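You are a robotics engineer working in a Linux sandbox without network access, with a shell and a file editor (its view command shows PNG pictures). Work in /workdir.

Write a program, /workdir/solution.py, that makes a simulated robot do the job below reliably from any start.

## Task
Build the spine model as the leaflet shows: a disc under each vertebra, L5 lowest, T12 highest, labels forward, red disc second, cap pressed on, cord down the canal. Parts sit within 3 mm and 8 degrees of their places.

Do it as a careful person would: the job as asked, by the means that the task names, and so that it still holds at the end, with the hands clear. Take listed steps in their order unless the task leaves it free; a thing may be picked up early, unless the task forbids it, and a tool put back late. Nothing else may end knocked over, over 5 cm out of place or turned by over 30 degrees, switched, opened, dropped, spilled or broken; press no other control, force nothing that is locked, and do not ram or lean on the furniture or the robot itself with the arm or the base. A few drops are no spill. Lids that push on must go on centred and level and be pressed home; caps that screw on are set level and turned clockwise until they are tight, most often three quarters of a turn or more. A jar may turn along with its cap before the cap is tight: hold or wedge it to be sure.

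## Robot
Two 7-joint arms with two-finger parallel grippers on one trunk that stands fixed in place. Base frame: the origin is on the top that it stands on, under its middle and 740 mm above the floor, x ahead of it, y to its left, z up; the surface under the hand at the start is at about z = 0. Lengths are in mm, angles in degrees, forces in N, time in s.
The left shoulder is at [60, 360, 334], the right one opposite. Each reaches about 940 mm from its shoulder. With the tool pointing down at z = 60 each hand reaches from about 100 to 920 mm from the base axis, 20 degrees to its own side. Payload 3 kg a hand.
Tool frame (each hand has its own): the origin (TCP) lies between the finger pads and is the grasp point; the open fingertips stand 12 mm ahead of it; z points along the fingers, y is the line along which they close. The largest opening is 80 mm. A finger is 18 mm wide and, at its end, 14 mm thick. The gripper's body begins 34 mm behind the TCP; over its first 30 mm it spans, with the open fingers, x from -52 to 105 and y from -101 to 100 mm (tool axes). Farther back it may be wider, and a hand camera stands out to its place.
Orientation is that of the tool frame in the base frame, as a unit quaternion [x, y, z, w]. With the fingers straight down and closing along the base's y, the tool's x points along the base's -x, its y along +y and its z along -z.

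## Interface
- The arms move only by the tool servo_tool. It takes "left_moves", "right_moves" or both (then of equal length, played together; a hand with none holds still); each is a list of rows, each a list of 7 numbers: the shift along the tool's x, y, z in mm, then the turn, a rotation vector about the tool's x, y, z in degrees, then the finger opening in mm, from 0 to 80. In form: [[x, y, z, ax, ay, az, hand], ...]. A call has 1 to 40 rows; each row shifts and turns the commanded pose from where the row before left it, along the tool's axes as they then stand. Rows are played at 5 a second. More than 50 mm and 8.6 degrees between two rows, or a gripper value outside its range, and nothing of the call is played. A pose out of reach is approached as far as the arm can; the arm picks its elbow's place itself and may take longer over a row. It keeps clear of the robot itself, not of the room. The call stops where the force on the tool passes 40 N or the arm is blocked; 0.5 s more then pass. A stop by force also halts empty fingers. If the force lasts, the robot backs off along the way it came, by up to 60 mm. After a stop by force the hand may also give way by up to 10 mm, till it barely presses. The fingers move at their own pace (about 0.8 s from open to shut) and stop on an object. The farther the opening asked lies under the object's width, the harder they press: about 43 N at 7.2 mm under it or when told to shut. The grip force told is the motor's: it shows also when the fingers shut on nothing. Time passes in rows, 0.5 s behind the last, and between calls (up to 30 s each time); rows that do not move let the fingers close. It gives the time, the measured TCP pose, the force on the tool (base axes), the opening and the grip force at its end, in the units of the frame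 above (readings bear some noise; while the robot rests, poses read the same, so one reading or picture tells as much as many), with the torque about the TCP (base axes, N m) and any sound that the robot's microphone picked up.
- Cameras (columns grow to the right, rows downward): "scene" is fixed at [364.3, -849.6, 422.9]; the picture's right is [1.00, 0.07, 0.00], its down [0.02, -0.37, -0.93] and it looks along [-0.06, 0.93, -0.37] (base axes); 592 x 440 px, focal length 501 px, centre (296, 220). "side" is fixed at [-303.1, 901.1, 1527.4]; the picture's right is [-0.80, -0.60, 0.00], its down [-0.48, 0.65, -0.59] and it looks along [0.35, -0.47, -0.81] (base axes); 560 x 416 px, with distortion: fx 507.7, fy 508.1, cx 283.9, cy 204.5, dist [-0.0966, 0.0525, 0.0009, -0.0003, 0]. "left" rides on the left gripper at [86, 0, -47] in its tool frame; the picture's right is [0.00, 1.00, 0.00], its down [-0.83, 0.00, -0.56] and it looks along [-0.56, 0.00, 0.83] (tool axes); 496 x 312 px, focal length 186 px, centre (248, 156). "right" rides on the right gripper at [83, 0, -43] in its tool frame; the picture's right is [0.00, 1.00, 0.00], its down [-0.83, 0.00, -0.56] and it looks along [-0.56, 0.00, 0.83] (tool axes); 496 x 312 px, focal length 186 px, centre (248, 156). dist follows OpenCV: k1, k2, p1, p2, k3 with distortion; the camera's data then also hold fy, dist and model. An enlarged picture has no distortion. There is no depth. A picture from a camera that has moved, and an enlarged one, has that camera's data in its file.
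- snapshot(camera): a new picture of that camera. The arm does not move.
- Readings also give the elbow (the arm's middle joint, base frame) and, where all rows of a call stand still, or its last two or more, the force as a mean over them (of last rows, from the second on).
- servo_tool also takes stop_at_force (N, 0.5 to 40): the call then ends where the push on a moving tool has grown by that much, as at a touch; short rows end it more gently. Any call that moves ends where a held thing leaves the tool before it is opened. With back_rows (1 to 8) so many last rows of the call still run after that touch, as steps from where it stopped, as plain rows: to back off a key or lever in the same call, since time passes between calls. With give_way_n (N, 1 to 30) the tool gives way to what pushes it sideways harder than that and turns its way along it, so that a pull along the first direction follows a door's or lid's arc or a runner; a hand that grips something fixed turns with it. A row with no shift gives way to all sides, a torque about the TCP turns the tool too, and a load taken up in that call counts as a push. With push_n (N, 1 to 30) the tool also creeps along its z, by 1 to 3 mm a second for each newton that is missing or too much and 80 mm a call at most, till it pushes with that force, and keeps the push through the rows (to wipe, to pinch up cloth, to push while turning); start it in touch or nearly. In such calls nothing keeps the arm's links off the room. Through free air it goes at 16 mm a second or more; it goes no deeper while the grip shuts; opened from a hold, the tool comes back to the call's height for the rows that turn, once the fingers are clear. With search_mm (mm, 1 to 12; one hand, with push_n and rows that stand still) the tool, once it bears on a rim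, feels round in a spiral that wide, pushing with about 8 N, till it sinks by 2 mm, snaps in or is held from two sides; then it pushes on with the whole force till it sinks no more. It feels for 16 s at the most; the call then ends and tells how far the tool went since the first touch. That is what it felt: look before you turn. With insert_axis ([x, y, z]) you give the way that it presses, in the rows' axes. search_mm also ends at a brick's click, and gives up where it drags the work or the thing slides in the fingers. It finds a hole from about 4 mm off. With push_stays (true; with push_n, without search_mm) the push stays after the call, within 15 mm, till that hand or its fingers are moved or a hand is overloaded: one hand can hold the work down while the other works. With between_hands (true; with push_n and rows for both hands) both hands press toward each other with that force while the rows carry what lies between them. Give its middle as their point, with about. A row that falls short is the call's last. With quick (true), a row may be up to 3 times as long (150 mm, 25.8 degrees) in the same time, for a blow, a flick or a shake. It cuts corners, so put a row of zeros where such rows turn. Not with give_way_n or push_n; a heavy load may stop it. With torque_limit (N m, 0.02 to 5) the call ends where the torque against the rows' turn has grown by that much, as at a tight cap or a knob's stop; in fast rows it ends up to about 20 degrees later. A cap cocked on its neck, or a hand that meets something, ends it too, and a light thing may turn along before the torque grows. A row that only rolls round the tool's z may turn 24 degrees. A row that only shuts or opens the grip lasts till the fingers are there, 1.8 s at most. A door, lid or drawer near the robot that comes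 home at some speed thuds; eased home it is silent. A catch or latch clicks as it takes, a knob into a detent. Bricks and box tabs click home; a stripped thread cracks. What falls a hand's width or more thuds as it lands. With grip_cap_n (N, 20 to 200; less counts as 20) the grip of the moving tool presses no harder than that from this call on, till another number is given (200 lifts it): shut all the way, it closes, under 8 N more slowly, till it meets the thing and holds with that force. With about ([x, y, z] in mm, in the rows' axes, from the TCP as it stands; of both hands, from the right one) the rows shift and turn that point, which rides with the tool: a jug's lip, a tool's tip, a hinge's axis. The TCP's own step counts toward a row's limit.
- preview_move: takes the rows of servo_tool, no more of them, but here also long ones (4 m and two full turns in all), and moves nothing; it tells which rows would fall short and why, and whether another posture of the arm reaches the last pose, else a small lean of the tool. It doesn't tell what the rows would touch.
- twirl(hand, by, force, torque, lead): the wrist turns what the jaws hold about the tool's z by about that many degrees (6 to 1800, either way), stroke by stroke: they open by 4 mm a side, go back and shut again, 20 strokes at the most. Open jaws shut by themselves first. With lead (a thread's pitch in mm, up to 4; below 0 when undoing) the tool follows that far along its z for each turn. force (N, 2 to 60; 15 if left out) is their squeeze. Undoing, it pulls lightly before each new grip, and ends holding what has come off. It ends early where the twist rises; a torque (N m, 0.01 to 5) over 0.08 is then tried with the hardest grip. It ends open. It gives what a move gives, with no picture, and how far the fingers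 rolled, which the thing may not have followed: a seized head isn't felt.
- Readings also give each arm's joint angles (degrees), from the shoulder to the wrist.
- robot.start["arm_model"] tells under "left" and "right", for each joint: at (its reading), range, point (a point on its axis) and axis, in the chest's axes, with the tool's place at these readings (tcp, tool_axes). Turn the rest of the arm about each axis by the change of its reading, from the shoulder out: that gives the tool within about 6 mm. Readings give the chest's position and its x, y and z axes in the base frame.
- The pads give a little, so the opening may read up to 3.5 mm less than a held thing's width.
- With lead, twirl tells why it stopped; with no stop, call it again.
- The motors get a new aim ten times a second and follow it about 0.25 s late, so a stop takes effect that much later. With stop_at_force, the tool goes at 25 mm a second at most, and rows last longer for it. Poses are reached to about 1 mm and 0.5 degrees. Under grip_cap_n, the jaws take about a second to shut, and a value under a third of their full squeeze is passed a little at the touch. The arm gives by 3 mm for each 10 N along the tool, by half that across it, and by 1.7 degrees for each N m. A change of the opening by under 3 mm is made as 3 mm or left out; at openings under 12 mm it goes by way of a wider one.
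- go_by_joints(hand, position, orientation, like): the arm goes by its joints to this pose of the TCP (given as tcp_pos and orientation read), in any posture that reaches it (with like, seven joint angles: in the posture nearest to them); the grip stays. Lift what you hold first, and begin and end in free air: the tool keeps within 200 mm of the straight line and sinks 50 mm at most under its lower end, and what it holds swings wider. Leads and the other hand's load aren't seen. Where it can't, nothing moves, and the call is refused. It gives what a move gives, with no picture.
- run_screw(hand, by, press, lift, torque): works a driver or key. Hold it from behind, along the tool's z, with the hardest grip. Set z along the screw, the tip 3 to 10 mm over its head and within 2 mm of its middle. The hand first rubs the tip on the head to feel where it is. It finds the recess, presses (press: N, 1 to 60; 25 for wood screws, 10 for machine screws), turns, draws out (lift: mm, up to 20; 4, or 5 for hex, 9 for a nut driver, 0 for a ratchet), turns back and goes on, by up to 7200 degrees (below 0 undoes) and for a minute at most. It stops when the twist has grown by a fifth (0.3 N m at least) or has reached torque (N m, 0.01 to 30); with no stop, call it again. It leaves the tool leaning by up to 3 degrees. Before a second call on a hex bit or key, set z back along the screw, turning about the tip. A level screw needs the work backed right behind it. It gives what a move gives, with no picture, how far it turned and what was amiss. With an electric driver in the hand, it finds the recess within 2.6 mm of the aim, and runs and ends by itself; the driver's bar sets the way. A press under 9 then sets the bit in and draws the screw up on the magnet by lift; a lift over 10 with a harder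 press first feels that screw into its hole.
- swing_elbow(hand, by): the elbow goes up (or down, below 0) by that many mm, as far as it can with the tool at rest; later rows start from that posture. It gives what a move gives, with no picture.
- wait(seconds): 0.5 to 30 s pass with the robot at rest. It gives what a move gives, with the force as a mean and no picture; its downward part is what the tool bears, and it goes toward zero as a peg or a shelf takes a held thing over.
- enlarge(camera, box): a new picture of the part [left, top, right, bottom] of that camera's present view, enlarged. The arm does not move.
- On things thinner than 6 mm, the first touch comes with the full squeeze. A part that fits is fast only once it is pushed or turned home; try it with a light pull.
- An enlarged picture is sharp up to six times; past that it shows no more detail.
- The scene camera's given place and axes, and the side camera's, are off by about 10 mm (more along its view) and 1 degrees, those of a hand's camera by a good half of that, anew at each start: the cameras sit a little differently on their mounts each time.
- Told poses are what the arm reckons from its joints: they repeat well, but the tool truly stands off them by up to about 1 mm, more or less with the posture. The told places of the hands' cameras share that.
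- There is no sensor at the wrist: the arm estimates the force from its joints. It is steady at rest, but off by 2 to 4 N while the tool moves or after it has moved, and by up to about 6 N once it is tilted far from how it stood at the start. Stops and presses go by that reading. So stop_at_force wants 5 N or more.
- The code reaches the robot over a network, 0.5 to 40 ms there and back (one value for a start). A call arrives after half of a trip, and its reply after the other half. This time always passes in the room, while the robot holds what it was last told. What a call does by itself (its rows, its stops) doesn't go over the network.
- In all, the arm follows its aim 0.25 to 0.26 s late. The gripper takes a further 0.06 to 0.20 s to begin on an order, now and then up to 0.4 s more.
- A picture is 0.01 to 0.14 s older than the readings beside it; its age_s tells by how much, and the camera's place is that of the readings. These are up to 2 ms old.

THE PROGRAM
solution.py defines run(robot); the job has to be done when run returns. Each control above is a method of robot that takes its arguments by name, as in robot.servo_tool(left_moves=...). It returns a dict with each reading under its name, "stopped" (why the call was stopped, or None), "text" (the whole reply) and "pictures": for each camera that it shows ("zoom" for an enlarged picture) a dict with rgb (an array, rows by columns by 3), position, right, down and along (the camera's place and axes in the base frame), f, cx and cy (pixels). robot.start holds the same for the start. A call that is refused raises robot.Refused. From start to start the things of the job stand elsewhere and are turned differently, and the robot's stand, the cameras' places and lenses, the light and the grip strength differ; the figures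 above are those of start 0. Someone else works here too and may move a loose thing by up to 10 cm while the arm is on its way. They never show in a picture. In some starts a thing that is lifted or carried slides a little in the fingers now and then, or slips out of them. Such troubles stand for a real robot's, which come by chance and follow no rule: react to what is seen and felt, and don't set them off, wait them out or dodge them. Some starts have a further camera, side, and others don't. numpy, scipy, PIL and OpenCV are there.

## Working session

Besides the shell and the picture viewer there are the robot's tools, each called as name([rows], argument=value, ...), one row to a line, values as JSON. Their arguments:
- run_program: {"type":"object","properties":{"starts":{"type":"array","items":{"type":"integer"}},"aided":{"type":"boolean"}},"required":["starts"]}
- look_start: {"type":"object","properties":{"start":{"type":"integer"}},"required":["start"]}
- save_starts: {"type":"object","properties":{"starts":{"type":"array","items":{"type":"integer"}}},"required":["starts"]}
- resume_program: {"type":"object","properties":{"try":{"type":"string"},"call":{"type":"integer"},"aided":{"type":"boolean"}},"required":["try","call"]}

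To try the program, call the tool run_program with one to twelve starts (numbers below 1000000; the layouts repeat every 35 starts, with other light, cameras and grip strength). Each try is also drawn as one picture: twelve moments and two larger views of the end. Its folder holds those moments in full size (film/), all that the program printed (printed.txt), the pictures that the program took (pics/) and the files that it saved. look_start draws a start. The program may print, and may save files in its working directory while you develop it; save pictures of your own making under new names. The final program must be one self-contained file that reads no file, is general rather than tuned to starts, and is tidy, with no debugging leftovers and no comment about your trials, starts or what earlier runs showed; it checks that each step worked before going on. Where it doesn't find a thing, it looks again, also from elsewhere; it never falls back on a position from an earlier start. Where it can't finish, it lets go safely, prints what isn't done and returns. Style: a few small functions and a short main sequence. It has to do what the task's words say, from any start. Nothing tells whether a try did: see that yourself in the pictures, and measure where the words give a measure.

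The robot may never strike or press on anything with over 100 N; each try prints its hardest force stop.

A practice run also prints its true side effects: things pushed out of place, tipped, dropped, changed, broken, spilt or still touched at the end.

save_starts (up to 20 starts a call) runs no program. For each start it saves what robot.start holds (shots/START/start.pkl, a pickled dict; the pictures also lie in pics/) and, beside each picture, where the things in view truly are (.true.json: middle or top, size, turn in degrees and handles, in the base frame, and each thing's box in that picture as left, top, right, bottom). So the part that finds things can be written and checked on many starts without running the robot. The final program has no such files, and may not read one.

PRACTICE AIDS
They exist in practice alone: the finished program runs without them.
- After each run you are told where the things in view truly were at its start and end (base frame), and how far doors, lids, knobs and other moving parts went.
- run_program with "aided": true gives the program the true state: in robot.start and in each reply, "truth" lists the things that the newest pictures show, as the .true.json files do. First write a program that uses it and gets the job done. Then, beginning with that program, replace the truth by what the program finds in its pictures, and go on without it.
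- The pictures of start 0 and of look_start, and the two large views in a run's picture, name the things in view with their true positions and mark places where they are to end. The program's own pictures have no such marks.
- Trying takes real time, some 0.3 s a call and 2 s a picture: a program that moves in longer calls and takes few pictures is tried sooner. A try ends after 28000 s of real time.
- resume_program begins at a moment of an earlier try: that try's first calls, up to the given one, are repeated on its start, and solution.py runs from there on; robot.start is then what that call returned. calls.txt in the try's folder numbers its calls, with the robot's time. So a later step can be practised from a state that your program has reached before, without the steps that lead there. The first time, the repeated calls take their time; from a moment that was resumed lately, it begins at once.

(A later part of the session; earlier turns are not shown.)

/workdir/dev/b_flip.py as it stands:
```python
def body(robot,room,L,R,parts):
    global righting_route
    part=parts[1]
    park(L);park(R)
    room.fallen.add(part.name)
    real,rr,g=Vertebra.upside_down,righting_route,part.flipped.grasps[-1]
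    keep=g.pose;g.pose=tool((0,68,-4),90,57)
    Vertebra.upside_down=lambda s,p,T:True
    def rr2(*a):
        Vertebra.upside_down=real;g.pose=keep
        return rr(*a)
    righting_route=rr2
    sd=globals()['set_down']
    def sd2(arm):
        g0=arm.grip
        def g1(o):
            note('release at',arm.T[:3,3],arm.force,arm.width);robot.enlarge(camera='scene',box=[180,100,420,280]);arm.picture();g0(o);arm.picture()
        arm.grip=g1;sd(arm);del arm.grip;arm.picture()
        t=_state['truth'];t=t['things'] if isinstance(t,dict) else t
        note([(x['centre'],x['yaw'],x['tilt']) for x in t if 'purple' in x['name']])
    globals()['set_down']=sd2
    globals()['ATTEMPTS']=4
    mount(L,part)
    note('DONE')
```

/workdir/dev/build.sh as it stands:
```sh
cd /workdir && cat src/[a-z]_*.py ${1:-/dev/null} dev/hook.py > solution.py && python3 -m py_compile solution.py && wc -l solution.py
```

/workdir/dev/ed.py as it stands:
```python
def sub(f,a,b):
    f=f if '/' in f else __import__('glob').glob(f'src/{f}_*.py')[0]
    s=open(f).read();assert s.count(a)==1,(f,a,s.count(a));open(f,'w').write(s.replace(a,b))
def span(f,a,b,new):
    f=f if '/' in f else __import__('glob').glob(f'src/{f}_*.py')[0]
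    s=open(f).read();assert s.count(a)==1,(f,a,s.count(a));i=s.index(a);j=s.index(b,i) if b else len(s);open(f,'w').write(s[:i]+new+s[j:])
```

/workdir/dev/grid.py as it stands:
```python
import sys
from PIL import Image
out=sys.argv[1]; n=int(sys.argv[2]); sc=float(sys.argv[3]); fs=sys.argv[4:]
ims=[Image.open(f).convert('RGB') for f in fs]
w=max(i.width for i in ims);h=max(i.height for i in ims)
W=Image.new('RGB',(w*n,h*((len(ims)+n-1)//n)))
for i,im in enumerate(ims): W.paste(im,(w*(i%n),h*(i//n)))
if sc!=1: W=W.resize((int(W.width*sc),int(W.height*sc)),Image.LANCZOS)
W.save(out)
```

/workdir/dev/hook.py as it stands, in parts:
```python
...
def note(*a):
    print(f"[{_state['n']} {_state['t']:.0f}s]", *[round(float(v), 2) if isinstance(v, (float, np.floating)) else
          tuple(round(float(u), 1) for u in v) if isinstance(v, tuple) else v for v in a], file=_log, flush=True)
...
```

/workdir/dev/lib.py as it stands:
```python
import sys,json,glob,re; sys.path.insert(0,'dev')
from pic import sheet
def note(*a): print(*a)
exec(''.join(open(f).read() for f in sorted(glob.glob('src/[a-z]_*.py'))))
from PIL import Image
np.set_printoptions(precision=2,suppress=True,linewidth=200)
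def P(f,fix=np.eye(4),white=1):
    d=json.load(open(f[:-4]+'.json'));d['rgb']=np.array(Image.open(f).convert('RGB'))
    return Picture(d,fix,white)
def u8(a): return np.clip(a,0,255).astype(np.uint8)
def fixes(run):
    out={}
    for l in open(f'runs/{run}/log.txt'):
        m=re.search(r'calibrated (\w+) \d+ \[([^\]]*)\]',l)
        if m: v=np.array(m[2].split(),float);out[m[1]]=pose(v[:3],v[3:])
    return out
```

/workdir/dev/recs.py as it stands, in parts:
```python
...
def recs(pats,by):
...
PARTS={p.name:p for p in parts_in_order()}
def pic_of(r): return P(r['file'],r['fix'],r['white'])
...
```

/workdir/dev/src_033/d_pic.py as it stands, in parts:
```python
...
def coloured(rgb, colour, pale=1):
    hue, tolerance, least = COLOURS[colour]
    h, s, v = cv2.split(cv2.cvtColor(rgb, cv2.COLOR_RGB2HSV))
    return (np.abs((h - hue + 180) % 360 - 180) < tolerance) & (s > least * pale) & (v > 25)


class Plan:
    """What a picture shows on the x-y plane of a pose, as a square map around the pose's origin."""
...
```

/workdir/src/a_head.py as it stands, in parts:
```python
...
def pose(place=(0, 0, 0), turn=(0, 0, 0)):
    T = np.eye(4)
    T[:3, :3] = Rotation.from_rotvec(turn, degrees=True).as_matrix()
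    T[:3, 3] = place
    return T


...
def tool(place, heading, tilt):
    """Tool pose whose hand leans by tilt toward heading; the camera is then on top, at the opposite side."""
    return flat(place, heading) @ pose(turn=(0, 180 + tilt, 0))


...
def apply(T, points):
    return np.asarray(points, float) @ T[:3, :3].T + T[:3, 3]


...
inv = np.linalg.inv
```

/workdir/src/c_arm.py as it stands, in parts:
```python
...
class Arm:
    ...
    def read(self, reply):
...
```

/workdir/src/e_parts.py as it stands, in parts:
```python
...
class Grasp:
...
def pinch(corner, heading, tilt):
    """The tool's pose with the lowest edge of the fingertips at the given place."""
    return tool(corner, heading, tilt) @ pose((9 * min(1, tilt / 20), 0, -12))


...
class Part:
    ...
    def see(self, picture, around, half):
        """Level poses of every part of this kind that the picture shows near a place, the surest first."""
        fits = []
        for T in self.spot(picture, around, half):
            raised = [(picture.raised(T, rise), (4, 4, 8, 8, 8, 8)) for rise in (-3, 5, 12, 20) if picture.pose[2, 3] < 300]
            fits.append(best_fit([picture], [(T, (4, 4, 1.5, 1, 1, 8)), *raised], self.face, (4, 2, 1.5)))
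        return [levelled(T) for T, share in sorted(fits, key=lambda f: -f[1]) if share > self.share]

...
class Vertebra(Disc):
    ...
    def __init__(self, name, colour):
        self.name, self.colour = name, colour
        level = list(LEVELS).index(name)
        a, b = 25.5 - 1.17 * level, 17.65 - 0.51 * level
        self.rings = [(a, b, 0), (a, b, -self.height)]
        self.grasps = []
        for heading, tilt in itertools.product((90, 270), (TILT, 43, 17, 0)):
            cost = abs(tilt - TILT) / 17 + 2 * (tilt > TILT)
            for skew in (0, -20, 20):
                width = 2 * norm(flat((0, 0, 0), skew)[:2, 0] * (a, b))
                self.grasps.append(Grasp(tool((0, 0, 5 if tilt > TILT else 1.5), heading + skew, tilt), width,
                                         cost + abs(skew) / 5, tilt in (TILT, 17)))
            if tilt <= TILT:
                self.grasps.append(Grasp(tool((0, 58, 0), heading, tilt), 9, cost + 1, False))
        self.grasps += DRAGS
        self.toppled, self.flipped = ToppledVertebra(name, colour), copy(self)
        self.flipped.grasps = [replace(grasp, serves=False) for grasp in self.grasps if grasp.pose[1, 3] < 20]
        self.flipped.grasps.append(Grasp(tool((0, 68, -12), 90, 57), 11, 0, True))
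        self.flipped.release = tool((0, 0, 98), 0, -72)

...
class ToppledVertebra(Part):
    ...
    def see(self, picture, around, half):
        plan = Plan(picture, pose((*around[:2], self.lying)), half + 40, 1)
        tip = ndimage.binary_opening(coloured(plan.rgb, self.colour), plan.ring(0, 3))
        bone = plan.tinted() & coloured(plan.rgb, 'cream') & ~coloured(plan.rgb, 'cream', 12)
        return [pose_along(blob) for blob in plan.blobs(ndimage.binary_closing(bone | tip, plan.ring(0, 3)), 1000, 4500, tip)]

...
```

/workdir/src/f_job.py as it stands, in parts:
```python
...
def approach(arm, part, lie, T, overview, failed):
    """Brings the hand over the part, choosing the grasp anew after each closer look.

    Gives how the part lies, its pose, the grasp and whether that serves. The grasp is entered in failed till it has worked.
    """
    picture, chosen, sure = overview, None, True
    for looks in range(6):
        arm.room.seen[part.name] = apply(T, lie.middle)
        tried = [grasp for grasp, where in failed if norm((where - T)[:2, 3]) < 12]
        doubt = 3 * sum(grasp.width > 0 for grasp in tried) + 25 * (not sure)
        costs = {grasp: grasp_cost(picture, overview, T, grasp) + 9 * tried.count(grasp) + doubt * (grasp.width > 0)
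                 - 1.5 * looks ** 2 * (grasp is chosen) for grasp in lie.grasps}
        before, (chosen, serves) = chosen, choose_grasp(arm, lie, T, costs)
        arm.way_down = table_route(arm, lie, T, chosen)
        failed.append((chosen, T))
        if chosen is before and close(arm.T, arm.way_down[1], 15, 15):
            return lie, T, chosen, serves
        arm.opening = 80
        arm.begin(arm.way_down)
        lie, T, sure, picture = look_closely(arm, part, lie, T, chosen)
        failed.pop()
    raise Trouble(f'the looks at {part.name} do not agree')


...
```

```bash
cd /workdir && cat runs/036_start70/log.txt | cut -c1-200 | head -90
```

```text
[4 108s] [(array([ 142.08, -584.57]), np.float64(66.29647734552555))]
[13 113s] grasp L5 Ver [332.4  359.44  27.86] -86.03 11.97 True 0.0 y0 h90 t34 51.0
[18 119s] pick [332.22 359.47  27.78] [-0.93 -0.03] -85.52 0.92 TRUE[ 0.4 -1.6  1.1] yaw1 tilt0
[20 119s] grasp L5 Ver [332.22 359.47  27.95] -85.52 5.0 False 0.0 y0 h90 t34 51.0
[25 122s] pick [332.25 359.32  27.65] [-0.88  0.92] -85.68 0.82 TRUE[ 0.3 -1.6  1.2] yaw1 tilt0
[27 122s] grasp L5 Ver [332.25 359.32  27.91] -85.68 11.0 False -6.0 y0 h90 t34 51.0
[29 128s] grip 50.7 51.0 [ 0.05  0.28 -0.01] margin [57.9]
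[30 129s] set down [490.    10.94   2.  ] -175.68 16
[30 129s] way 7 24.11 52.5 97.49
[31 132s] joints off [ 14.   1.  -5. 151.  11.  62.  -2.] [  2.   1.   7. 151.  11.  62.  -2.] [64.8] [347.36 285.7  126.33]
[36 138s] swung left 25.98 26.28 116 [ 14.  37.  34. 107. -42.  77. -15.]
[39 144s] release at [488.7  32.7  25.5] [2.7 0.5 2.3] 50.7
[45 146s] [([490.0, 7.0, 16.0], -176.0, 0)]
[45 146s] way 7 25.83 27.68 88.35
[54 158s] swung left 77.81 77.81 124 [-18. -15.   3. 123.  -8. 105. -15.]
[58 159s] grasp L5 Ver [487.72  36.52  27.98] -176.02 11.0 True 1.0 y0 h90 t17 51.0
[58 159s] way 7 24.36 77.12 56.53
[64 170s] swung left 22.46 24.48 105 [ -5.  43.  51. 112. -50.  64. -11.]
[68 171s] pick [488.85  32.66  24.32] [-0.38 -0.55] -176.11 0.86 TRUE[ 0.5 -0.8  0.3] yaw0 tilt0
[70 171s] grasp L5 Ver [488.85  32.66  24.08] -176.11 5.0 False 0.0 y0 h90 t34 51.0
[75 175s] pick [489.01  32.74  24.09] [ 0.16 -0.47] -176.18 0.93 TRUE[ 0.7 -0.8  0.3] yaw0 tilt0
[77 175s] grasp L5 Ver [489.01  32.74  24.02] -176.18 10.92 False -5.92 y0 h90 t34 51.0
[79 180s] grip 50.7 51.0 [-0.41 -0.24 -0.22] margin [31.27]
[80 182s] set down [ 490.   -139.06    2.  ] -206.0 2
[84 190s] release at [ 500.2 -118.9   25.3] [1.5 0.9 0.9] 50.7
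[90 192s] [([489.0, -142.0, 16.0], 154.0, 0)]
[123 202s] grasp L5 Ver [ 499.15 -115.37   28.  ] 153.96 8.0 True 4.0 y0 h-70 t34 49.42
[128 209s] pick [ 500.66 -119.08   24.2 ] [ 0.85 -0.06] 154.4 0.94 TRUE[ 0.6 -0.9 -0.1] yaw-0 tilt0
[130 209s] grasp L5 Ver [ 500.66 -119.08   24.05] 154.4 5.0 False 0.0 y0 h90 t34 51.0
[130 209s] way 7 27.69 34.29 116.14
[138 220s] swung left 40.9 40.91 107 [ 44.  54.  20.  77. -45.  78. -36.]
[142 223s] pick [ 500.96 -118.94   24.39] [1.04 1.06] 154.4 0.92 TRUE[ 1.  -0.7 -0.3] yaw-0 tilt0
[144 223s] grasp L5 Ver [ 500.96 -118.94   24.1 ] 154.4 11.0 False -6.0 y0 h90 t34 51.0
[146 228s] grip 50.7 51.0 [ 0.34  0.14 -0.4 ] margin [41.21]
[147 230s] TROUBLE there is no free place to turn L5 on
[148 230s] AGAIN
[154 241s] stand [300.82  58.01] 26.67
[160 257s] release at [ 502.3 -119.9   25.4] [1.1 2.  3.5] 50.7
[166 260s] [([491.0, -143.0, 16.0], 154.0, 0)]
[199 270s] grasp L5 Ver [ 500.87 -117.08   28.06] 153.94 8.0 True 4.0 y0 h110 t34 49.42
[203 277s] pick [ 502.29 -120.46   24.08] [-0.19 -0.56] 153.9 0.9 TRUE[ 0.1 -1.3  0.5] yaw0 tilt0
[205 277s] grasp L5 Ver [ 502.29 -120.46   24.02] 153.9 5.0 False 0.0 y0 h90 t34 51.0
[210 281s] pick [ 502.46 -120.41   24.73] [-1.39  0.15] 153.83 0.92 TRUE[ 0.3 -1.   0.4] yaw0 tilt0
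[212 281s] grasp L5 Ver [ 502.46 -120.41   24.18] 153.83 11.0 False -6.0 y0 h90 t34 51.0
[214 286s] grip 50.7 51.0 [-0.96 -0.09 -0.38] margin [40.84]
[215 288s] TROUBLE there is no free place to turn L5 on
[215 288s] AGAIN
[221 298s] stand [300.58  58.03] 26.74
[227 312s]   ! servo_tool stopped in row 16 (left hand): the force on the tool changed by as much as was asked; the commanded pose now lies on the row's line, as far along as the tool got
[227 312s] release at [ 502.2 -120.6   25.5] [1.1 0.9 0.7] 50.7
[233 314s] [([491.0, -143.0, 16.0], 154.0, 0)]
[266 324s] grasp L5 Ver [ 501.01 -116.72   28.03] 153.61 8.0 True 4.0 y0 h-70 t34 49.42
[271 331s] pick [ 502.42 -120.49   24.02] [1.63 0.13] 154.02 0.89 TRUE[ 0.4 -1.5 -0.2] yaw-0 tilt0
[273 331s] grasp L5 Ver [ 502.42 -120.49   24.  ] 154.02 5.0 False 0.0 y0 h90 t34 51.0
[273 331s] way 8 13.41 32.88 157.71
[281 342s] swung left 41.93 42.0 113 [ 55.  53.   4.  77. -32.  74. -42.]
[285 344s] pick [ 502.59 -120.49   24.04] [-0.92  0.66] 153.36 0.83 TRUE[ 0.4 -1.1  0.9] yaw1 tilt0
[287 344s] grasp L5 Ver [ 502.59 -120.49   24.01] 153.36 11.0 False -6.0 y0 h90 t34 51.0
[289 350s] grip 50.7 51.0 [ 0.21  0.09 -0.31] margin [41.05]
[290 351s] TROUBLE there is no free place to turn L5 on
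[290 351s] AGAIN
[296 362s] stand [300.83  57.88] 26.68
[302 378s]   ! servo_tool stopped in row 16 (left hand): the force on the tool changed by as much as was asked; the commanded pose now lies on the row's line, as far along as the tool got
[302 378s] release at [ 503.3 -121.3   25.2] [-0.4 -0.8  0.6] 50.7
[308 380s] [([492.0, -144.0, 16.0], 154.0, 0)]
[341 390s] grasp L5 Ver [ 501.57 -118.14   28.04] 153.8 8.0 True 4.0 y0 h110 t34 49.42
[345 396s] pick [ 503.25 -121.55   23.72] [-1.38  0.75] 152.97 0.77 TRUE[-0.1 -1.2  1.4] yaw1 tilt0
[347 396s] grasp L5 Ver [ 503.25 -121.55   23.93] 152.97 5.0 False 0.0 y0 h90 t34 51.0
[352 400s] pick [ 503.31 -121.83   24.22] [ 0.06 -0.15] 153.69 0.91 TRUE[ 0.3 -1.6  0.3] yaw0 tilt0
[354 400s] grasp L5 Ver [ 503.31 -121.83   24.06] 153.69 11.0 False -6.0 y0 h90 t34 51.0
[356 405s] grip 50.7 51.0 [-0.11 -0.27 -0.76] margin [41.21]
[357 407s] set down [430.   -19.06   2.  ] 153.67 1
[357 407s] way 7 12.09 58.0 107.23
[361 412s] swung left 26.85 25.73 74 [ 79.  28. -28. 122. -23.  50. -46.]
[364 418s] release at [439.2  -0.1  24.7] [-1.   1.2  3.9] 50.7
[370 420s] [([428.0, -23.0, 16.0], 154.0, 0)]
[370 420s] way 7 29.08 29.94 54.74
[376 429s] swung left 77.8 77.8 124 [ 24. -19. -35. 123. -14. 107.  -6.]
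[380 430s] grasp L5 Ver [438.71   4.51  28.02] 153.62 8.0 True 4.0 y0 h110 t34 49.42
[380 430s] way 7 26.01 76.96 51.37
[385 440s] swung left 21.98 24.41 87 [ 66.  37. -14. 106. -16.  64. -33.]
[389 442s] pick [439.7   -0.37  24.17] [ 0.19 -0.29] 154.0 0.85 TRUE[ 0.6 -1.1  0.2] yaw0 tilt0
[391 442s] grasp L5 Ver [439.7   -0.37  24.04] 154.0 5.0 False 0.0 y0 h90 t34 51.0
[391 442s] way 7 27.53 41.29 61.53
[395 448s] swung left 20.23 24.28 81 [ 75.  34. -20. 115. -23.  53. -42.]
[399 451s] pick [439.63  -0.25  24.55] [-0.88  0.58] 154.06 0.92 TRUE[ 0.6 -0.8  0.4] yaw-0 tilt0
[401 451s] grasp L5 Ver [439.63  -0.25  24.14] 154.06 11.0 False -6.0 y0 h90 t34 51.0
[403 456s] grip 50.7 51.0 [ 0.37 -0.05 -0.24] margin [18.28]
[404 458s] set down [ 520.   -109.06    2.  ] 153.97 3
[408 465s] release at [529.8 -89.3  25.2] [-0.9  2.1  1.7] 50.7
```

```bash
cd /workdir && python3 - <<'E'
exec(open('dev/ed.py').read())
sub('e',"Grasp(tool((0, 68, -12), 90, 57), 11, 0, True)","Grasp(pinch((0, 65, -22), 90, 50), 11, -3, True)")
sub('dev/b_flip.py',"keep=g.pose;g.pose=tool((0,68,-4),90,57)","keep=g.pose")
sub('f',"        before, (chosen, serves) = chosen,","        if lie.release is not None: note('flip cost', costs[lie.grasps[-1]])  #D\n        before, (chosen, serves) = chosen,")
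E
python3 dev/res.py 033_70 106 1 2 dev/b_flip.py
```

```text
1542 solution.py
```

resume_program(try="033_start70", call=106, aided=true)

```text
start 70: the program ran to its end; ended at 839 s after 692 calls; force stops 0; side effects: none; picture: runs/037_start70/film.png
truly, at the start (base frame, mm): sacrum stand middle [296.0, 68.0, 161.0], turned 27.0 degrees; spinal disc middle [233.0, -272.0, 9.0], turned -81.0 degrees; purple-tipped vertebra middle [357.0, 361.0, 20.0], turned -85.0 degrees; bulging disc middle [301.0, -206.0, 9.0], turned -96.0 degrees; blue-tipped vertebra middle [251.0, 458.0, 20.0], turned -94.0 degrees; spinal disc middle [233.0, -140.0, 9.0], turned -86.0 degrees; green-tipped vertebra middle [357.0, 259.0, 20.0], turned -90.0 degrees; spinal disc middle [301.0, -272.0, 9.0], turned -81.0 degrees; yellow-tipped vertebra middle [250.0, 362.0, 20.0], turned -85.0 degrees; spinal disc middle [233.0, -206.0, 9.0], turned -96.0 degrees; orange-tipped vertebra middle [359.0, 457.0, 20.0], turned -94.0 degrees; spinal disc middle [301.0, -140.0, 9.0], turned -86.0 degrees; red-tipped vertebra middle [250.0, 260.0, 20.0], turned -90.0 degrees; spinal cord rod middle [381.0, -228.0, 18.0], turned 180.0 degrees; end cap middle [231.0, -391.0, 12.0], turned -87.0 degrees; health booklet middle [684.0, -76.0, 388.0], turned -90.0 degrees
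truly, at the end (base frame, mm): sacrum stand middle [295.0, 67.0, 161.0], turned 27.0 degrees; spinal disc middle [233.0, -272.0, 9.0], turned -81.0 degrees; purple-tipped vertebra middle [488.0, 7.0, 16.0], turned 150.0 degrees; bulging disc middle [301.0, -206.0, 9.0], turned -96.0 degrees; blue-tipped vertebra middle [251.0, 458.0, 20.0], turned -94.0 degrees; spinal disc middle [233.0, -140.0, 9.0], turned -86.0 degrees; green-tipped vertebra middle [357.0, 259.0, 20.0], turned -90.0 degrees; spinal disc middle [300.0, 59.0, 105.0], turned -153.0 degrees; yellow-tipped vertebra middle [250.0, 362.0, 20.0], turned -85.0 degrees; spinal disc middle [233.0, -206.0, 9.0], turned -96.0 degrees; orange-tipped vertebra middle [359.0, 457.0, 20.0], turned -94.0 degrees; spinal disc middle [301.0, -140.0, 9.0], turned -86.0 degrees; red-tipped vertebra middle [250.0, 260.0, 20.0], turned -90.0 degrees; spinal cord rod middle [381.0, -228.0, 18.0], turned 180.0 degrees; end cap middle [231.0, -391.0, 12.0], turned -87.0 degrees; spine leaflet middle [563.0, 352.0, 133.0], turned -84.0 degrees
Traceback (most recent call last):
  File "solution.py", line 1531, in run
    try: _run(_Robot(robot))
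         ~~~~^^^^^^^^^^^^^^^
  File "solution.py", line 1473, in run
    body(robot,room,L,R,parts_in_order())
    ~~~~^^^^^^^^^^^^^^^^^^^^^^^^^^^^^^^^^
  File "solution.py", line 1496, in body
    mount(L,part)
    ~~~~~^^^^^^^^
  File "solution.py", line 1398, in mount
    raise Trouble(f'{part.name} could not be mounted')
<run_path>.Trouble: L5 could not be mounted
```

```bash
cd /workdir && grep -v -e ' way ' -e swung runs/037_start70/log.txt | cut -c1-170 | head -60
```

```text
[4 108s] [(array([ 142.08, -584.57]), np.float64(66.29647734552555))]
[13 113s] grasp L5 Ver [332.46 359.39  27.88] -85.88 11.97 True 0.0 y0 h90 t34 51.0
[18 118s] pick [332.2  359.31  27.67] [-0.78  0.65] -85.99 0.83 TRUE[ 0.1 -1.5  1.2] yaw1 tilt0
[20 118s] flip cost 5.0
[20 118s] grasp L5 Ver [332.2  359.31  27.92] -85.99 5.0 False 0.0 y0 h90 t34 51.0
[25 122s] pick [332.33 359.41  27.44] [-0.87 -0.38] -85.6 0.9 TRUE[ 0.3 -1.7  1.4] yaw1 tilt0
[27 122s] flip cost 5.0
[27 122s] grasp L5 Ver [332.33 359.41  27.86] -85.6 11.0 False -6.0 y0 h90 t34 51.0
[29 127s] grip 50.7 51.0 [-0.53 -0.51 -1.06] margin [57.3]
[30 129s] set down [490.    10.94   2.  ] -175.6 17
[39 145s] release at [488.3  32.9  24.3] [1.2 1.6 4.2] 50.7
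[45 147s] [([490.0, 7.0, 16.0], -175.0, 0)]
[56 161s] grasp L5 Ver [487.78  35.98  27.96] -175.25 11.19 True 0.0 y0 h90 t34 51.0
[61 168s] pick [488.83  32.11  23.65] [ 0.74 -0.61] -175.38 0.85 TRUE[ 0.8 -1.5  0.5] yaw0 tilt0
[63 168s] flip cost 0.0
[63 168s] grasp L5 Ver [488.83  32.11  23.91] -175.38 12.0 True 0.0 y68 h90 t50 11
[66 170s] TROUBLE L5 is no longer where it was
[67 171s] AGAIN
[73 181s] stand [300.72  58.02] 26.72
[80 188s] grasp L5 Ver [487.96  35.83  27.97] -175.55 8.99 True 3.0 y0 h90 t34 51.0
[85 194s] pick [488.81  32.26  24.23] [0.1  0.21] -175.71 0.9 TRUE[ 0.7 -1.2  0.2] yaw1 tilt0
[87 194s] flip cost 12.0
[87 194s] grasp L5 Ver [488.81  32.26  24.06] -175.71 0.53 False 4.47 y0 h90 t34 51.0
[92 198s] pick [488.67  32.21  24.18] [-0.52  0.2 ] -175.13 0.94 TRUE[ 0.8 -1.2  0.6] yaw0 tilt0
[94 198s] flip cost 12.0
[94 198s] grasp L5 Ver [488.67  32.21  24.04] -175.13 8.0 False -3.0 y0 h90 t34 51.0
[96 203s] grip 50.7 51.0 [-0.27 -0.11 -0.54] margin [18.33]
[97 205s] set down [ 520.   -109.06    2.  ] -205.13 3
[101 212s] release at [529.1 -89.4  24.9] [1.2 0.5 3. ] 50.7
[107 214s] [([518.0, -112.0, 16.0], 155.0, 0)]
[112 220s] grasp L5 Ver [527.75 -83.98  28.  ] 153.18 7.88 True 4.0 y0 h110 t34 49.42
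[117 227s] pick [529.51 -89.29  24.23] [0.25 0.15] 154.56 0.89 TRUE[ 0.7 -1.1  0.2] yaw0 tilt0
[119 227s] flip cost 8.0
[119 227s] grasp L5 Ver [529.51 -89.29  24.06] 154.56 5.0 False 0.0 y0 h90 t34 51.0
[124 230s] pick [529.73 -89.32  24.  ] [ 0.22 -0.49] 154.29 0.92 TRUE[ 0.7 -1.   0.4] yaw1 tilt0
[126 230s] flip cost 8.0
[126 230s] grasp L5 Ver [529.73 -89.32  24.  ] 154.29 11.0 False -6.0 y0 h90 t34 51.0
[128 236s] grip 50.7 51.0 [ 0.47  0.42 -1.4 ] margin [35.57]
[129 237s] set down [490.    10.94   2.  ] 154.32 8
[138 251s]   ! servo_tool stopped in row 16 (left hand): the force on the tool changed by as much as was asked; the commanded pose now lies on the row's line, as far alon
[138 251s] release at [500.1  32.2  24.3] [0.3 0.6 1.3] 50.7
[144 253s] [([488.0, 9.0, 16.0], 154.0, 0)]
[149 260s] grasp L5 Ver [498.37  35.57  27.98] 154.02 5.0 True 7.0 y0 h110 t34 49.42
[154 266s] pick [499.76  31.2   24.22] [-0.37  0.18] 154.03 0.91 TRUE[ 0.9 -1.3  0.4] yaw-0 tilt0
[156 266s] flip cost 12.0
[156 266s] grasp L5 Ver [499.76  31.2   24.05] 154.03 2.0 False 3.0 y0 h90 t34 51.0
[161 270s] pick [499.88  31.09  24.09] [-0.14 -0.08] 153.68 0.93 TRUE[ 0.8 -1.4  0.5] yaw0 tilt0
[163 270s] flip cost 12.0
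[163 270s] grasp L5 Ver [499.88  31.09  24.02] 153.68 8.0 False -3.0 y0 h90 t34 51.0
[165 275s] grip 50.7 51.0 [ 0.02 -0.19 -0.62] margin [18.23]
[166 277s] set down [ 490.   -109.06    2.  ] 153.68 4
[170 284s] release at [500.4 -90.1  24.9] [0.3 1.1 2.2] 50.7
[176 286s] [([489.0, -113.0, 16.0], 154.0, 0)]
[177 290s] drift [ 53.  64. -77.   4.  27. -13. -43.]
[181 291s] grasp L5 Ver [499.07 -84.33  28.01] 153.29 8.26 True 3.74 y0 h-90 t17 51.0
[186 299s] pick [500.49 -90.2   24.02] [ 0.9 -0.6] 154.19 0.88 TRUE[ 0.3 -1.1  0.1] yaw-0 tilt0
[188 299s] flip cost 14.79
[188 299s] grasp L5 Ver [500.49 -90.2   24.  ] 154.19 5.0 False 0.0 y0 h90 t34 51.0
[193 307s] pick [500.81 -90.36  24.56] [-0.83  0.26] 153.43 0.89 TRUE[ 0.5 -0.8  0.3] yaw1 tilt0
[195 307s] flip cost 8.0
```

```bash
cd /workdir && python3 - <<'E'
import re,os
L=open('runs/037_start70/calls.txt').read().split('\n')
print(L[163:175])
print(sorted([f for f in os.listdir('runs/037_start70/pics') if f.endswith('png')])[20:50])
E
```

```text
['164 166.4 s servo_tool', '165 166.4 s enlarge', '166 167.8 s servo_tool', '167 167.8 s enlarge', '168 167.8 s enlarge', '169 167.8 s enlarge', '170 169.3 s servo_tool', '171 170.0 s servo_tool', '172 170.0 s enlarge', '173 171.3 s servo_tool', '174 176.0 s servo_tool', '175 177.5 s servo_tool']
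['188_left.png', '192_zoom.png', '194_zoom.png', '195_zoom.png', '196_zoom.png', '199_zoom.png', '205_zoom.png', '207_zoom.png', '213_zoom.png', '214_zoom.png', '215_left.png', '218_zoom.png', '220_zoom.png', '221_zoom.png', '222_zoom.png', '226_zoom.png', '228_zoom.png', '229_zoom.png', '230_zoom.png', '239_zoom.png', '240_left.png', '242_left.png', '244_left.png', '248_zoom.png', '249_zoom.png', '250_left.png', '253_zoom.png', '255_zoom.png', '256_zoom.png', '257_zoom.png']
```

```bash
cd /workdir && rm -f pics/a.png; P=runs/037_start70/pics; python3 dev/grid.py pics/a.png 2 1 $P/188_left.png $P/192_zoom.png $P/199_zoom.png $P/215_left.png
```

```text
(no output)
```

View /workdir/pics/a.png

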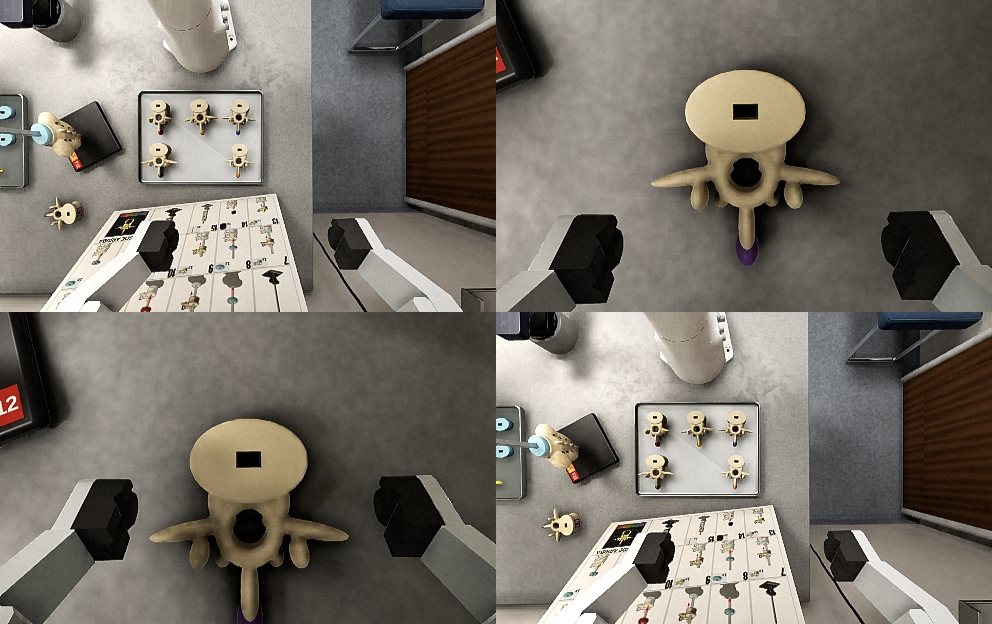

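```bash
cd /workdir && python3 - <<'E'
exec(open('dev/ed.py').read())
sub('e',"        self.flipped.release = tool((0, 0, 98), 0, -72)","        self.flipped.eye, self.flipped.release = (0, 45, 0), tool((0, 0, 98), 0, -72)")
sub('e',"11, -3, True)","11, -8, True)")
sub('dev/b_flip.py',"=4","=3")
E
python3 dev/res.py 033_70 106 1 2 dev/b_flip.py
```

```text
1542 solution.py
```

resume_program(try="033_start70", call=106, aided=true)

```text
start 70: the program ran to its end; ended at 329 s after 197 calls; force stops 0; side effects: none; picture: runs/038_start70/film.png
truly, at the start (base frame, mm): sacrum stand middle [296.0, 68.0, 161.0], turned 27.0 degrees; spinal disc middle [233.0, -272.0, 9.0], turned -81.0 degrees; purple-tipped vertebra middle [357.0, 361.0, 20.0], turned -85.0 degrees; bulging disc middle [301.0, -206.0, 9.0], turned -96.0 degrees; blue-tipped vertebra middle [251.0, 458.0, 20.0], turned -94.0 degrees; spinal disc middle [233.0, -140.0, 9.0], turned -86.0 degrees; green-tipped vertebra middle [357.0, 259.0, 20.0], turned -90.0 degrees; spinal disc middle [301.0, -272.0, 9.0], turned -81.0 degrees; yellow-tipped vertebra middle [250.0, 362.0, 20.0], turned -85.0 degrees; spinal disc middle [233.0, -206.0, 9.0], turned -96.0 degrees; orange-tipped vertebra middle [359.0, 457.0, 20.0], turned -94.0 degrees; spinal disc middle [301.0, -140.0, 9.0], turned -86.0 degrees; red-tipped vertebra middle [250.0, 260.0, 20.0], turned -90.0 degrees; spinal cord rod middle [381.0, -228.0, 18.0], turned 180.0 degrees; end cap middle [231.0, -391.0, 12.0], turned -87.0 degrees; health booklet middle [684.0, -76.0, 388.0], turned -90.0 degrees
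truly, at the end (base frame, mm): sacrum stand middle [295.0, 67.0, 161.0], turned 27.0 degrees; spinal disc middle [233.0, -272.0, 9.0], turned -81.0 degrees; purple-tipped vertebra middle [288.0, 81.0, 119.0], turned -153.0 degrees; bulging disc middle [301.0, -206.0, 9.0], turned -96.0 degrees; blue-tipped vertebra middle [251.0, 458.0, 20.0], turned -94.0 degrees; spinal disc middle [233.0, -140.0, 9.0], turned -86.0 degrees; green-tipped vertebra middle [357.0, 259.0, 20.0], turned -90.0 degrees; spinal disc middle [300.0, 59.0, 105.0], turned -153.0 degrees; yellow-tipped vertebra middle [250.0, 362.0, 20.0], turned -85.0 degrees; spinal disc middle [233.0, -206.0, 9.0], turned -96.0 degrees; orange-tipped vertebra middle [359.0, 457.0, 20.0], turned -94.0 degrees; spinal disc middle [301.0, -140.0, 9.0], turned -86.0 degrees; red-tipped vertebra middle [250.0, 260.0, 20.0], turned -90.0 degrees; spinal cord rod middle [381.0, -228.0, 18.0], turned 180.0 degrees; end cap middle [231.0, -391.0, 12.0], turned -87.0 degrees; health booklet middle [684.0, 274.0, 388.0], turned -90.0 degrees
```

```bash
cd /workdir && grep -v -e ' way ' -e swung runs/038_start70/log.txt | cut -c1-150 | tail -n +12 | head -60
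```

```text
[47 153s] [([490.0, 7.0, 16.0], -175.0, 0)]
[52 159s] grasp L5 Ver [487.16  36.78  28.  ] -176.38 11.91 True 0.0 y0 h90 t34 51.0
[57 167s] pick [488.49  32.49  24.03] [-0.33  0.26] -175.66 0.92 TRUE[ 0.5 -0.9  0.6] yaw1 tilt0
[59 167s] flip cost -5.0
[59 167s] grasp L5 Ver [488.49  32.49  24.01] -175.66 17.0 True -5.0 y68 h90 t50 11
[64 170s] pick [488.26  32.41  24.08] [ 1.33 -0.35] -174.93 0.94 TRUE[ 0.5 -1.2 -0.2] yaw-0 tilt0
[66 170s] flip cost -11.0
[66 170s] grasp L5 Ver [488.26  32.41  24.02] -174.93 23.0 True -11.0 y68 h90 t50 11
[68 176s] grip 7.4 11 [ 0.99 -0.67 -0.53] margin [22.2]
[69 177s] set down righting [ 490.   -109.06    2.  ] -90 4
[73 184s] joints off [-19.  76. 131. 125. -43.  84. -46.] [-44.  51. 135. 128. -15.  70. -68.] [84.9] [139.96 -64.3  516.12]
[88 208s] release at [ 489.  -110.    96.1] [ 1.9 -1.4 -2.2] 7.4
[94 209s] [([505.0, -90.0, 14.0], 138.0, 172)]
[99 214s] grasp L5 Ver [ 486.42 -108.55   27.94] -41.94 8.0 True 4.0 y0 h-70 t34 49.42
[103 221s] pick [ 487.04 -110.81   26.62] [ 8.55 -0.07] -41.76 0.97 TRUE[-0.5 -1.2 -8.1] yaw-0 tilt172
[104 221s] depth 13 0.94
[105 221s] depth 13 0.94
[105 221s] flip cost -8.0
[105 221s] grasp L5 Ver [ 487.04 -110.81   26.62] -41.76 5.0 False 0.0 y0 h-90 t34 51.0
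[110 224s] pick [ 487.16 -110.52   26.38] [8.91 0.15] -41.96 0.9 TRUE[-0.4 -1.6 -7.9] yaw-0 tilt172
[111 224s] depth 13 0.98
[112 224s] depth 13 0.98
[112 224s] flip cost -8.0
[112 224s] grasp L5 Ver [ 487.16 -110.52   26.38] -41.96 11.0 False -6.0 y0 h-90 t34 51.0
[114 230s] grip 50.7 51.0 [ 0.3   1.   -0.36] margin [23.55]
[115 231s] set down [430.   -19.06   2.  ] 138.12 7
[126 248s]   ! servo_tool stopped in row 13 (left hand): the force on the tool changed by as much as was asked; the commanded pose now lies on the row
[126 248s] release at [443.9  -4.1  32. ] [ 1.8 -0.4 -1.7] 50.7
[132 250s] [([427.0, -23.0, 14.0], -42.0, 172)]
[137 255s] grasp L5 Ver [444.76   0.83  28.13] 135.11 4.41 True 6.37 y0 h-70 t17 49.42
[146 265s] pick [445.49  -2.29  25.47] [ 3.89 -0.84] 138.83 0.61 TRUE[ 0.1  0.4 -4.8] yaw-1 tilt172
[147 265s] depth 7 0.93
[148 265s] depth 7 0.93
[148 265s] grasp L5 Ver [445.49  -2.29  24.37] 138.83 11.69 True 0.0 y0 h90 t34 51.0
[160 285s] pick [445.94  -2.43  26.27] [5.54 0.17] 138.46 0.9 TRUE[ 0.6  0.1 -6.4] yaw-0 tilt172
[161 285s] depth 10 0.92
[162 285s] depth 10 0.92
[162 285s] grasp L5 Ver [445.94  -2.43  26.27] 138.46 13.29 True -6.0 y0 h90 t34 51.0
[164 291s] grip 50.7 51.0 [-0.34 -0.18 -0.16] margin [2.82]
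[180 307s] rod [299.95  57.87] 27.11 [  0.27   0.82 322.99] 0.0 0.98
[182 309s] load [-0.2  -0.18 -0.74] [ 1.92  0.   -0.1 ] 0.77 50.7 TRUE[ 0.9 -0.8 -6.7] yaw-1 tilt177
[185 311s] lined up [-0.07 -0.12  5.27] [-0.02 -0.3   0.13]
[186 313s] entered [ -0.07   0.28 -10.43] [ 0.8 -0.1 -0.6] 50.7
[187 317s] led [-0.27  0.28  0.37] [ 2.3  0.1 -0.6] 50.7 margin [15.3]
[188 318s]   ! servo_tool None heard: thud
[195 325s] seat [-0.   -0.74  1.16] 0.74 True
[197 329s] DONE
[197 329s] cpu 22.38
```

```bash
cd /workdir && rm -f pics/a.png; P=runs/038_start70/pics; ls $P | grep png | awk -F_ '$1>228 && $1<300' | tr '\n' ' '; python3 dev/grid.py pics/a.png 2 1 $P/188_zoom.png $P/234_zoom.png $P/291_zoom.png $P/295_zoom.png; cat dev/recs.py
```

```text
230_left.png 233_zoom.png 234_zoom.png 235_left.png 238_zoom.png 240_zoom.png 241_zoom.png 242_zoom.png 245_zoom.png 247_zoom.png 248_zoom.png 249_zoom.png 266_zoom.png 267_left.png 269_left.png 271_left.png 274_zoom.png 275_zoom.png 276_left.png 284_zoom.png 286_zoom.png 287_zoom.png 288_zoom.png 299_zoom.png exec(open('dev/lib.py').read())
import pickle,os
def recs(pats,by):
    for pat in pats:
        for d in sorted(glob.glob(f'runs/{pat}')):
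            if not os.path.exists(d+'/rec.pkl'): continue
            n=[int(l.split()[0]) for l in open(f'{d}/calls.txt') if 'enlarge' in l or 'snapshot' in l]
            fs=sorted([f for f in glob.glob(f'{d}/pics/*.png') if '/000_' not in f],key=lambda f:int(os.path.basename(f).split('_')[0]))
            files=dict(zip(n,fs));f=open(d+'/rec.pkl','rb')
            while True:
                try: r=pickle.load(f)
                except Exception: break
                if r['by'] in by and r['n'] in files:
                    r['file']=files[r['n']];r['id']=f"{d[5:].replace('start','')}:{r['n']}";yield r
PARTS={p.name:p for p in parts_in_order()}
def pic_of(r): return P(r['file'],r['fix'],r['white'])
def miss(r,part,T):
    key = {'the cap': 'cap', 'the cord': 'cord'}.get(part.name) or (part.colour + '-tip' if isinstance(part, Vertebra) else 'disc')
    mid = (0, 93, 0) if key == 'cord' else (0, 26.5, -8.5) if 'tip' in key else (0, 0, -part.height / 2)
    things = r['truth']; things = things['things'] if isinstance(things, dict) else things
    t = min([t for t in things if key in t['name']], key=lambda t: norm(t['centre'] - apply(T, mid)))
    H=flat((0,0,0),bearing(r['tool'][:,1])-90)
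    return np.append(apply(inv(H),t['centre']-apply(T,mid)),(t['yaw'] - bearing(T[:, 0]) + 90) % 180 - 90)Traceback (most recent call last):
  File "/workdir/dev/grid.py", line 4, in <module>
    ims=[Image.open(f).convert('RGB') for f in fs]
         ~~~~~~~~~~^^^
    fp = builtins.open(filename, "rb")
FileNotFoundError: [Errno 2] No such file or directory: 'runs/038_start70/pics/188_zoom.png'
```

View /workdir/pics/a.png

```text
The path /workdir/pics/a.png does not exist. Please provide a valid path.
```

```bash
cd /workdir && rm -f pics/a.png; P=runs/038_start70/pics; ls $P | grep png | awk -F_ '$1>180 && $1<205' | tr '\n' ' '; python3 dev/grid.py pics/a.png 2 1 runs/037_start70/pics/192_zoom.png $P/233_zoom.png $P/284_zoom.png $P/299_zoom.png $P/288_zoom.png $P/249_zoom.png; ls dev; cat dev/lib.py
```

```text
181_zoom.png 182_zoom.png 183_left.png 187_zoom.png 189_zoom.png 190_zoom.png 191_zoom.png 194_zoom.png 196_zoom.png 197_zoom.png 198_zoom.png b_flip.py
build.sh
carry.py
crop.py
data.py
ed.py
exp1.py
exp2.py
exp3.py
extra.py
fake.py
feas.py
feas2.py
feas3.py
feas4.py
feas5.py
feas6.py
fix.pkl
grid.py
hook.py
last_solution.py
lay.py
lg.sh
lib.py
lib0.py
loads.py
main1.py
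main_data.py
mont.py
pic.py
pp.py
recs.py
res.py
slides.py
src_026
src_033
st.sh
stress.py
sum.sh
t.py
t1.py
t2.py
t3.py
t_cord.py
t_pick.py
t_see.py
tab.py
v1.py
v10.py
v11.py
v12.py
v2.py
v3.py
v4.py
v5.py
v6.py
v7.py
v8.py
v9.py
import sys,json,glob,re; sys.path.insert(0,'dev')
from pic import sheet
def note(*a): print(*a)
exec(''.join(open(f).read() for f in sorted(glob.glob('src/[a-z]_*.py'))))
from PIL import Image
np.set_printoptions(precision=2,suppress=True,linewidth=200)
def P(f,fix=np.eye(4),white=1):
    d=json.load(open(f[:-4]+'.json'));d['rgb']=np.array(Image.open(f).convert('RGB'))
    return Picture(d,fix,white)
def u8(a): return np.clip(a,0,255).astype(np.uint8)
def fixes(run):
    out={}
    for l in open(f'runs/{run}/log.txt'):
        m=re.search(r'calibrated (\w+) \d+ \[([^\]]*)\]',l)
        if m: v=np.array(m[2].split(),float);out[m[1]]=pose(v[:3],v[3:])
    return out
```

View /workdir/pics/a.png

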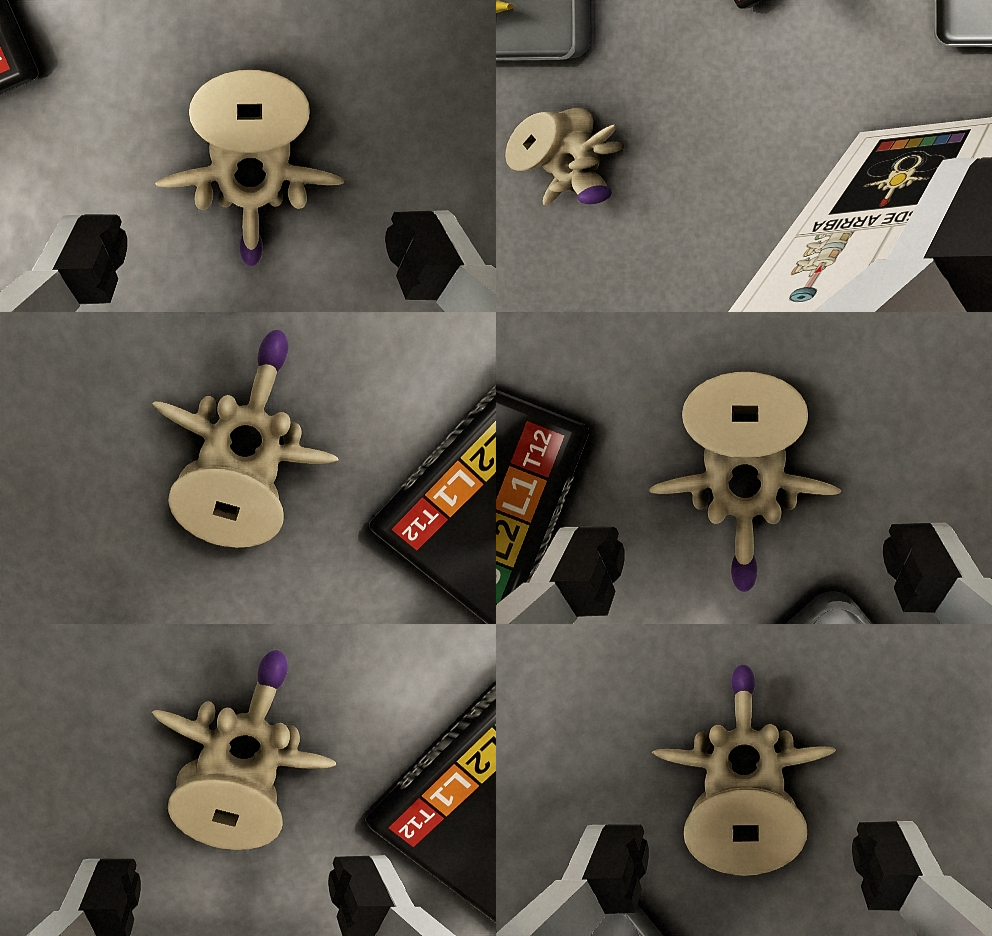

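```bash
cd /workdir && python3 - <<'E'
exec(open('dev/ed.py').read())
sub('dev/recs.py',"            files=dict(zip(n,fs));","            total=len(open(f'{d}/calls.txt').readlines());last=int(re.findall(r'^\\[(\\d+) ',open(d+'/log.txt').read(),re.M)[-1])\n            files=dict(zip([k-total+last for k in n[::-1]],fs[::-1]));")
E
cat > dev/t_flip.py <<'E'
exec(open('dev/recs.py').read())
def note(*a): pass
from collections import defaultdict
out=defaultdict(list)
for r in recs(sys.argv[1:],('look_closely',)):
    part=PARTS[r['part']]
    if not isinstance(part,Vertebra): continue
    pic=pic_of(r);T=r['T']
    if pic.f>400: continue
    things = r['truth']; things = things['things'] if isinstance(things, dict) else things
    t=[t for t in things if part.colour+'-tip' in t['name']]
    if not t or 30<t[0]['tilt']<150: continue
    S=part.see(pic,apply(T,part.middle),40)
    if not S: continue
    T=S[0]
    plan=Plan(pic,T@pose((0,62,-5)),22,0.3)
    m=ndimage.binary_fill_holes(coloured(cv2.blur(plan.rgb,(3,3)),part.colour))
    rad=ndimage.distance_transform_edt(m).max()*plan.mm
    pts=np.argwhere(m).astype(np.float32);hull=cv2.contourArea(cv2.convexHull(pts))
    eye=apply(inv(T),pic.pose[:3,3])
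    out[part.name,t[0]['tilt']>90].append((rad,m.sum()*plan.mm**2,m.sum()/hull,eye[1],eye[2]))
for k,v in sorted(out.items()):
    v=np.array(v);print(k,len(v),v.min(0),np.median(v,0),v.max(0))
E
OMP_NUM_THREADS=1 python3 dev/t_flip.py '033*' '038*' '032*' '037*'
```

```text
('L1', False) 14 [  2.72  52.2    0.63 -37.83 117.97] [  3.39  74.11   0.74  -0.42 135.29] [  3.61  84.78   1.03 177.03 466.15]
('L1', True) 6 [  3.82  79.56   0.17 -89.54 465.79] [  5.65 176.99   0.4  118.63 497.45] [  6.96 286.74   0.5  132.51 498.  ]
('L2', False) 14 [  3.01  63.27   0.24  -5.03 116.6 ] [  3.35  77.58   0.46   0.03 133.83] [  3.61  85.14   0.79   1.63 155.1 ]
('L2', True) 2 [  4.43 101.34   0.82 -39.06 141.32] [  4.44 101.38   0.82 -38.68 141.72] [  4.46 101.43   0.82 -38.29 142.12]
('L3', False) 12 [  2.85  53.19   0.61 -37.86 117.08] [  3.3   70.69   0.73  -0.17 133.28] [  4.02  82.17   1.02  37.1  466.17]
('L4', False) 15 [  2.42  27.9    0.62 -37.26 116.2 ] [  3.3   67.14   0.75   0.01 134.16] [  3.5   70.38   1.06   1.27 466.67]
('L5', False) 135 [  2.4   37.26   0.48 -66.54 115.16] [  3.    65.16   0.65 -43.2  133.14] [  4.57 105.21   1.04  62.86 467.06]
('L5', True) 12 [  2.4   57.69   0.69 -42.88 118.23] [  5.28 114.16   0.97  32.38 133.35] [  5.7  128.61   1.02  62.36 138.67]
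('T12', False) 12 [  3.35  69.84   0.72  -0.65 117.03] [  3.73  84.6    0.75   0.07 134.52] [  4.2   93.06   1.03 188.54 466.14]
('T12', True) 1 [  5.47 132.93   0.92  -0.03 146.25] [  5.47 132.93   0.92  -0.03 146.25] [  5.47 132.93   0.92  -0.03 146.25]
```

```bash
cd /workdir && python3 - <<'E'
exec(open('dev/ed.py').read())
sub('dev/t_flip.py',"if pic.f>400: continue","if pic.f>400 or pic.pose[2,3]>250: continue")
sub('dev/t_flip.py',"    rad=","    lab,n=ndimage.label(m);m=lab==np.argmax(np.bincount(lab.ravel())[1:])+1\n    rad=")
sub('dev/t_flip.py',"for k,v in sorted","    ims.append((t[0]['tilt']>90,m.sum()/hull,rad,u8(plan.rgb*np.where(m,1.3,.9)[...,None]),eye,r['id']))\nfor k,v in sorted")
sub('dev/t_flip.py',"out=defaultdict(list)","out=defaultdict(list);ims=[]")
open('dev/t_flip.py','a').write('''
sel=sorted([i for i in ims if i[0]],key=lambda i:i[1])[:12]+sorted([i for i in ims if not i[0]],key=lambda i:-i[1])[:12]
for i in sel: cv2.putText(i[3],f'{"F" if i[0] else "U"} {i[1]:.2f} {i[2]:.1f} {i[4][1]:.0f}',(0,140),0,.45,(255,255,255))
Image.fromarray(np.vstack([np.hstack([i[3] for i in sel[k:k+6]]) for k in range(0,24,6)])).save('pics/a.png')
''')
E
rm -f pics/a.png;OMP_NUM_THREADS=1 python3 dev/t_flip.py '033*' '038*' '032*' '037*'
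```

```text
('L1', False) 13 [  2.72  67.95   0.63 -37.83 117.97] [  3.39  74.16   0.75  -0.54 133.88] [  3.61  84.6    0.78   1.31 147.08]
('L2', False) 14 [  3.01  62.55   0.74  -5.03 116.6 ] [  3.35  77.53   0.76   0.03 133.83] [  3.61  84.87   0.79   1.63 155.1 ]
('L2', True) 2 [  4.43 101.34   0.82 -39.06 141.32] [  4.44 101.38   0.82 -38.68 141.72] [  4.46 101.43   0.82 -38.29 142.12]
('L3', False) 11 [  2.85  63.81   0.61 -37.86 117.08] [  3.3   71.01   0.72  -0.59 133.08] [  4.02  82.17   0.84  37.1  145.28]
('L4', False) 14 [  3.    57.06   0.62 -37.26 116.2 ] [  3.3   67.37   0.74   0.06 134.01] [  3.5   70.38   0.78   1.27 147.31]
('L5', False) 132 [  2.4   49.41   0.51 -66.54 115.16] [  3.    66.02   0.68 -43.24 133.1 ] [  4.57 105.21   0.93  62.86 148.18]
('L5', True) 12 [  2.4   57.69   0.69 -42.88 118.23] [  5.28 114.16   0.97  32.38 133.35] [  5.7  128.61   1.02  62.36 138.67]
('T12', False) 11 [  3.35  72.18   0.72  -0.65 117.03] [  3.71  84.96   0.75   0.   133.69] [  3.9   93.06   0.78   0.41 148.07]
('T12', True) 1 [  5.47 132.93   0.92  -0.03 146.25] [  5.47 132.93   0.92  -0.03 146.25] [  5.47 132.93   0.92  -0.03 146.25]
```

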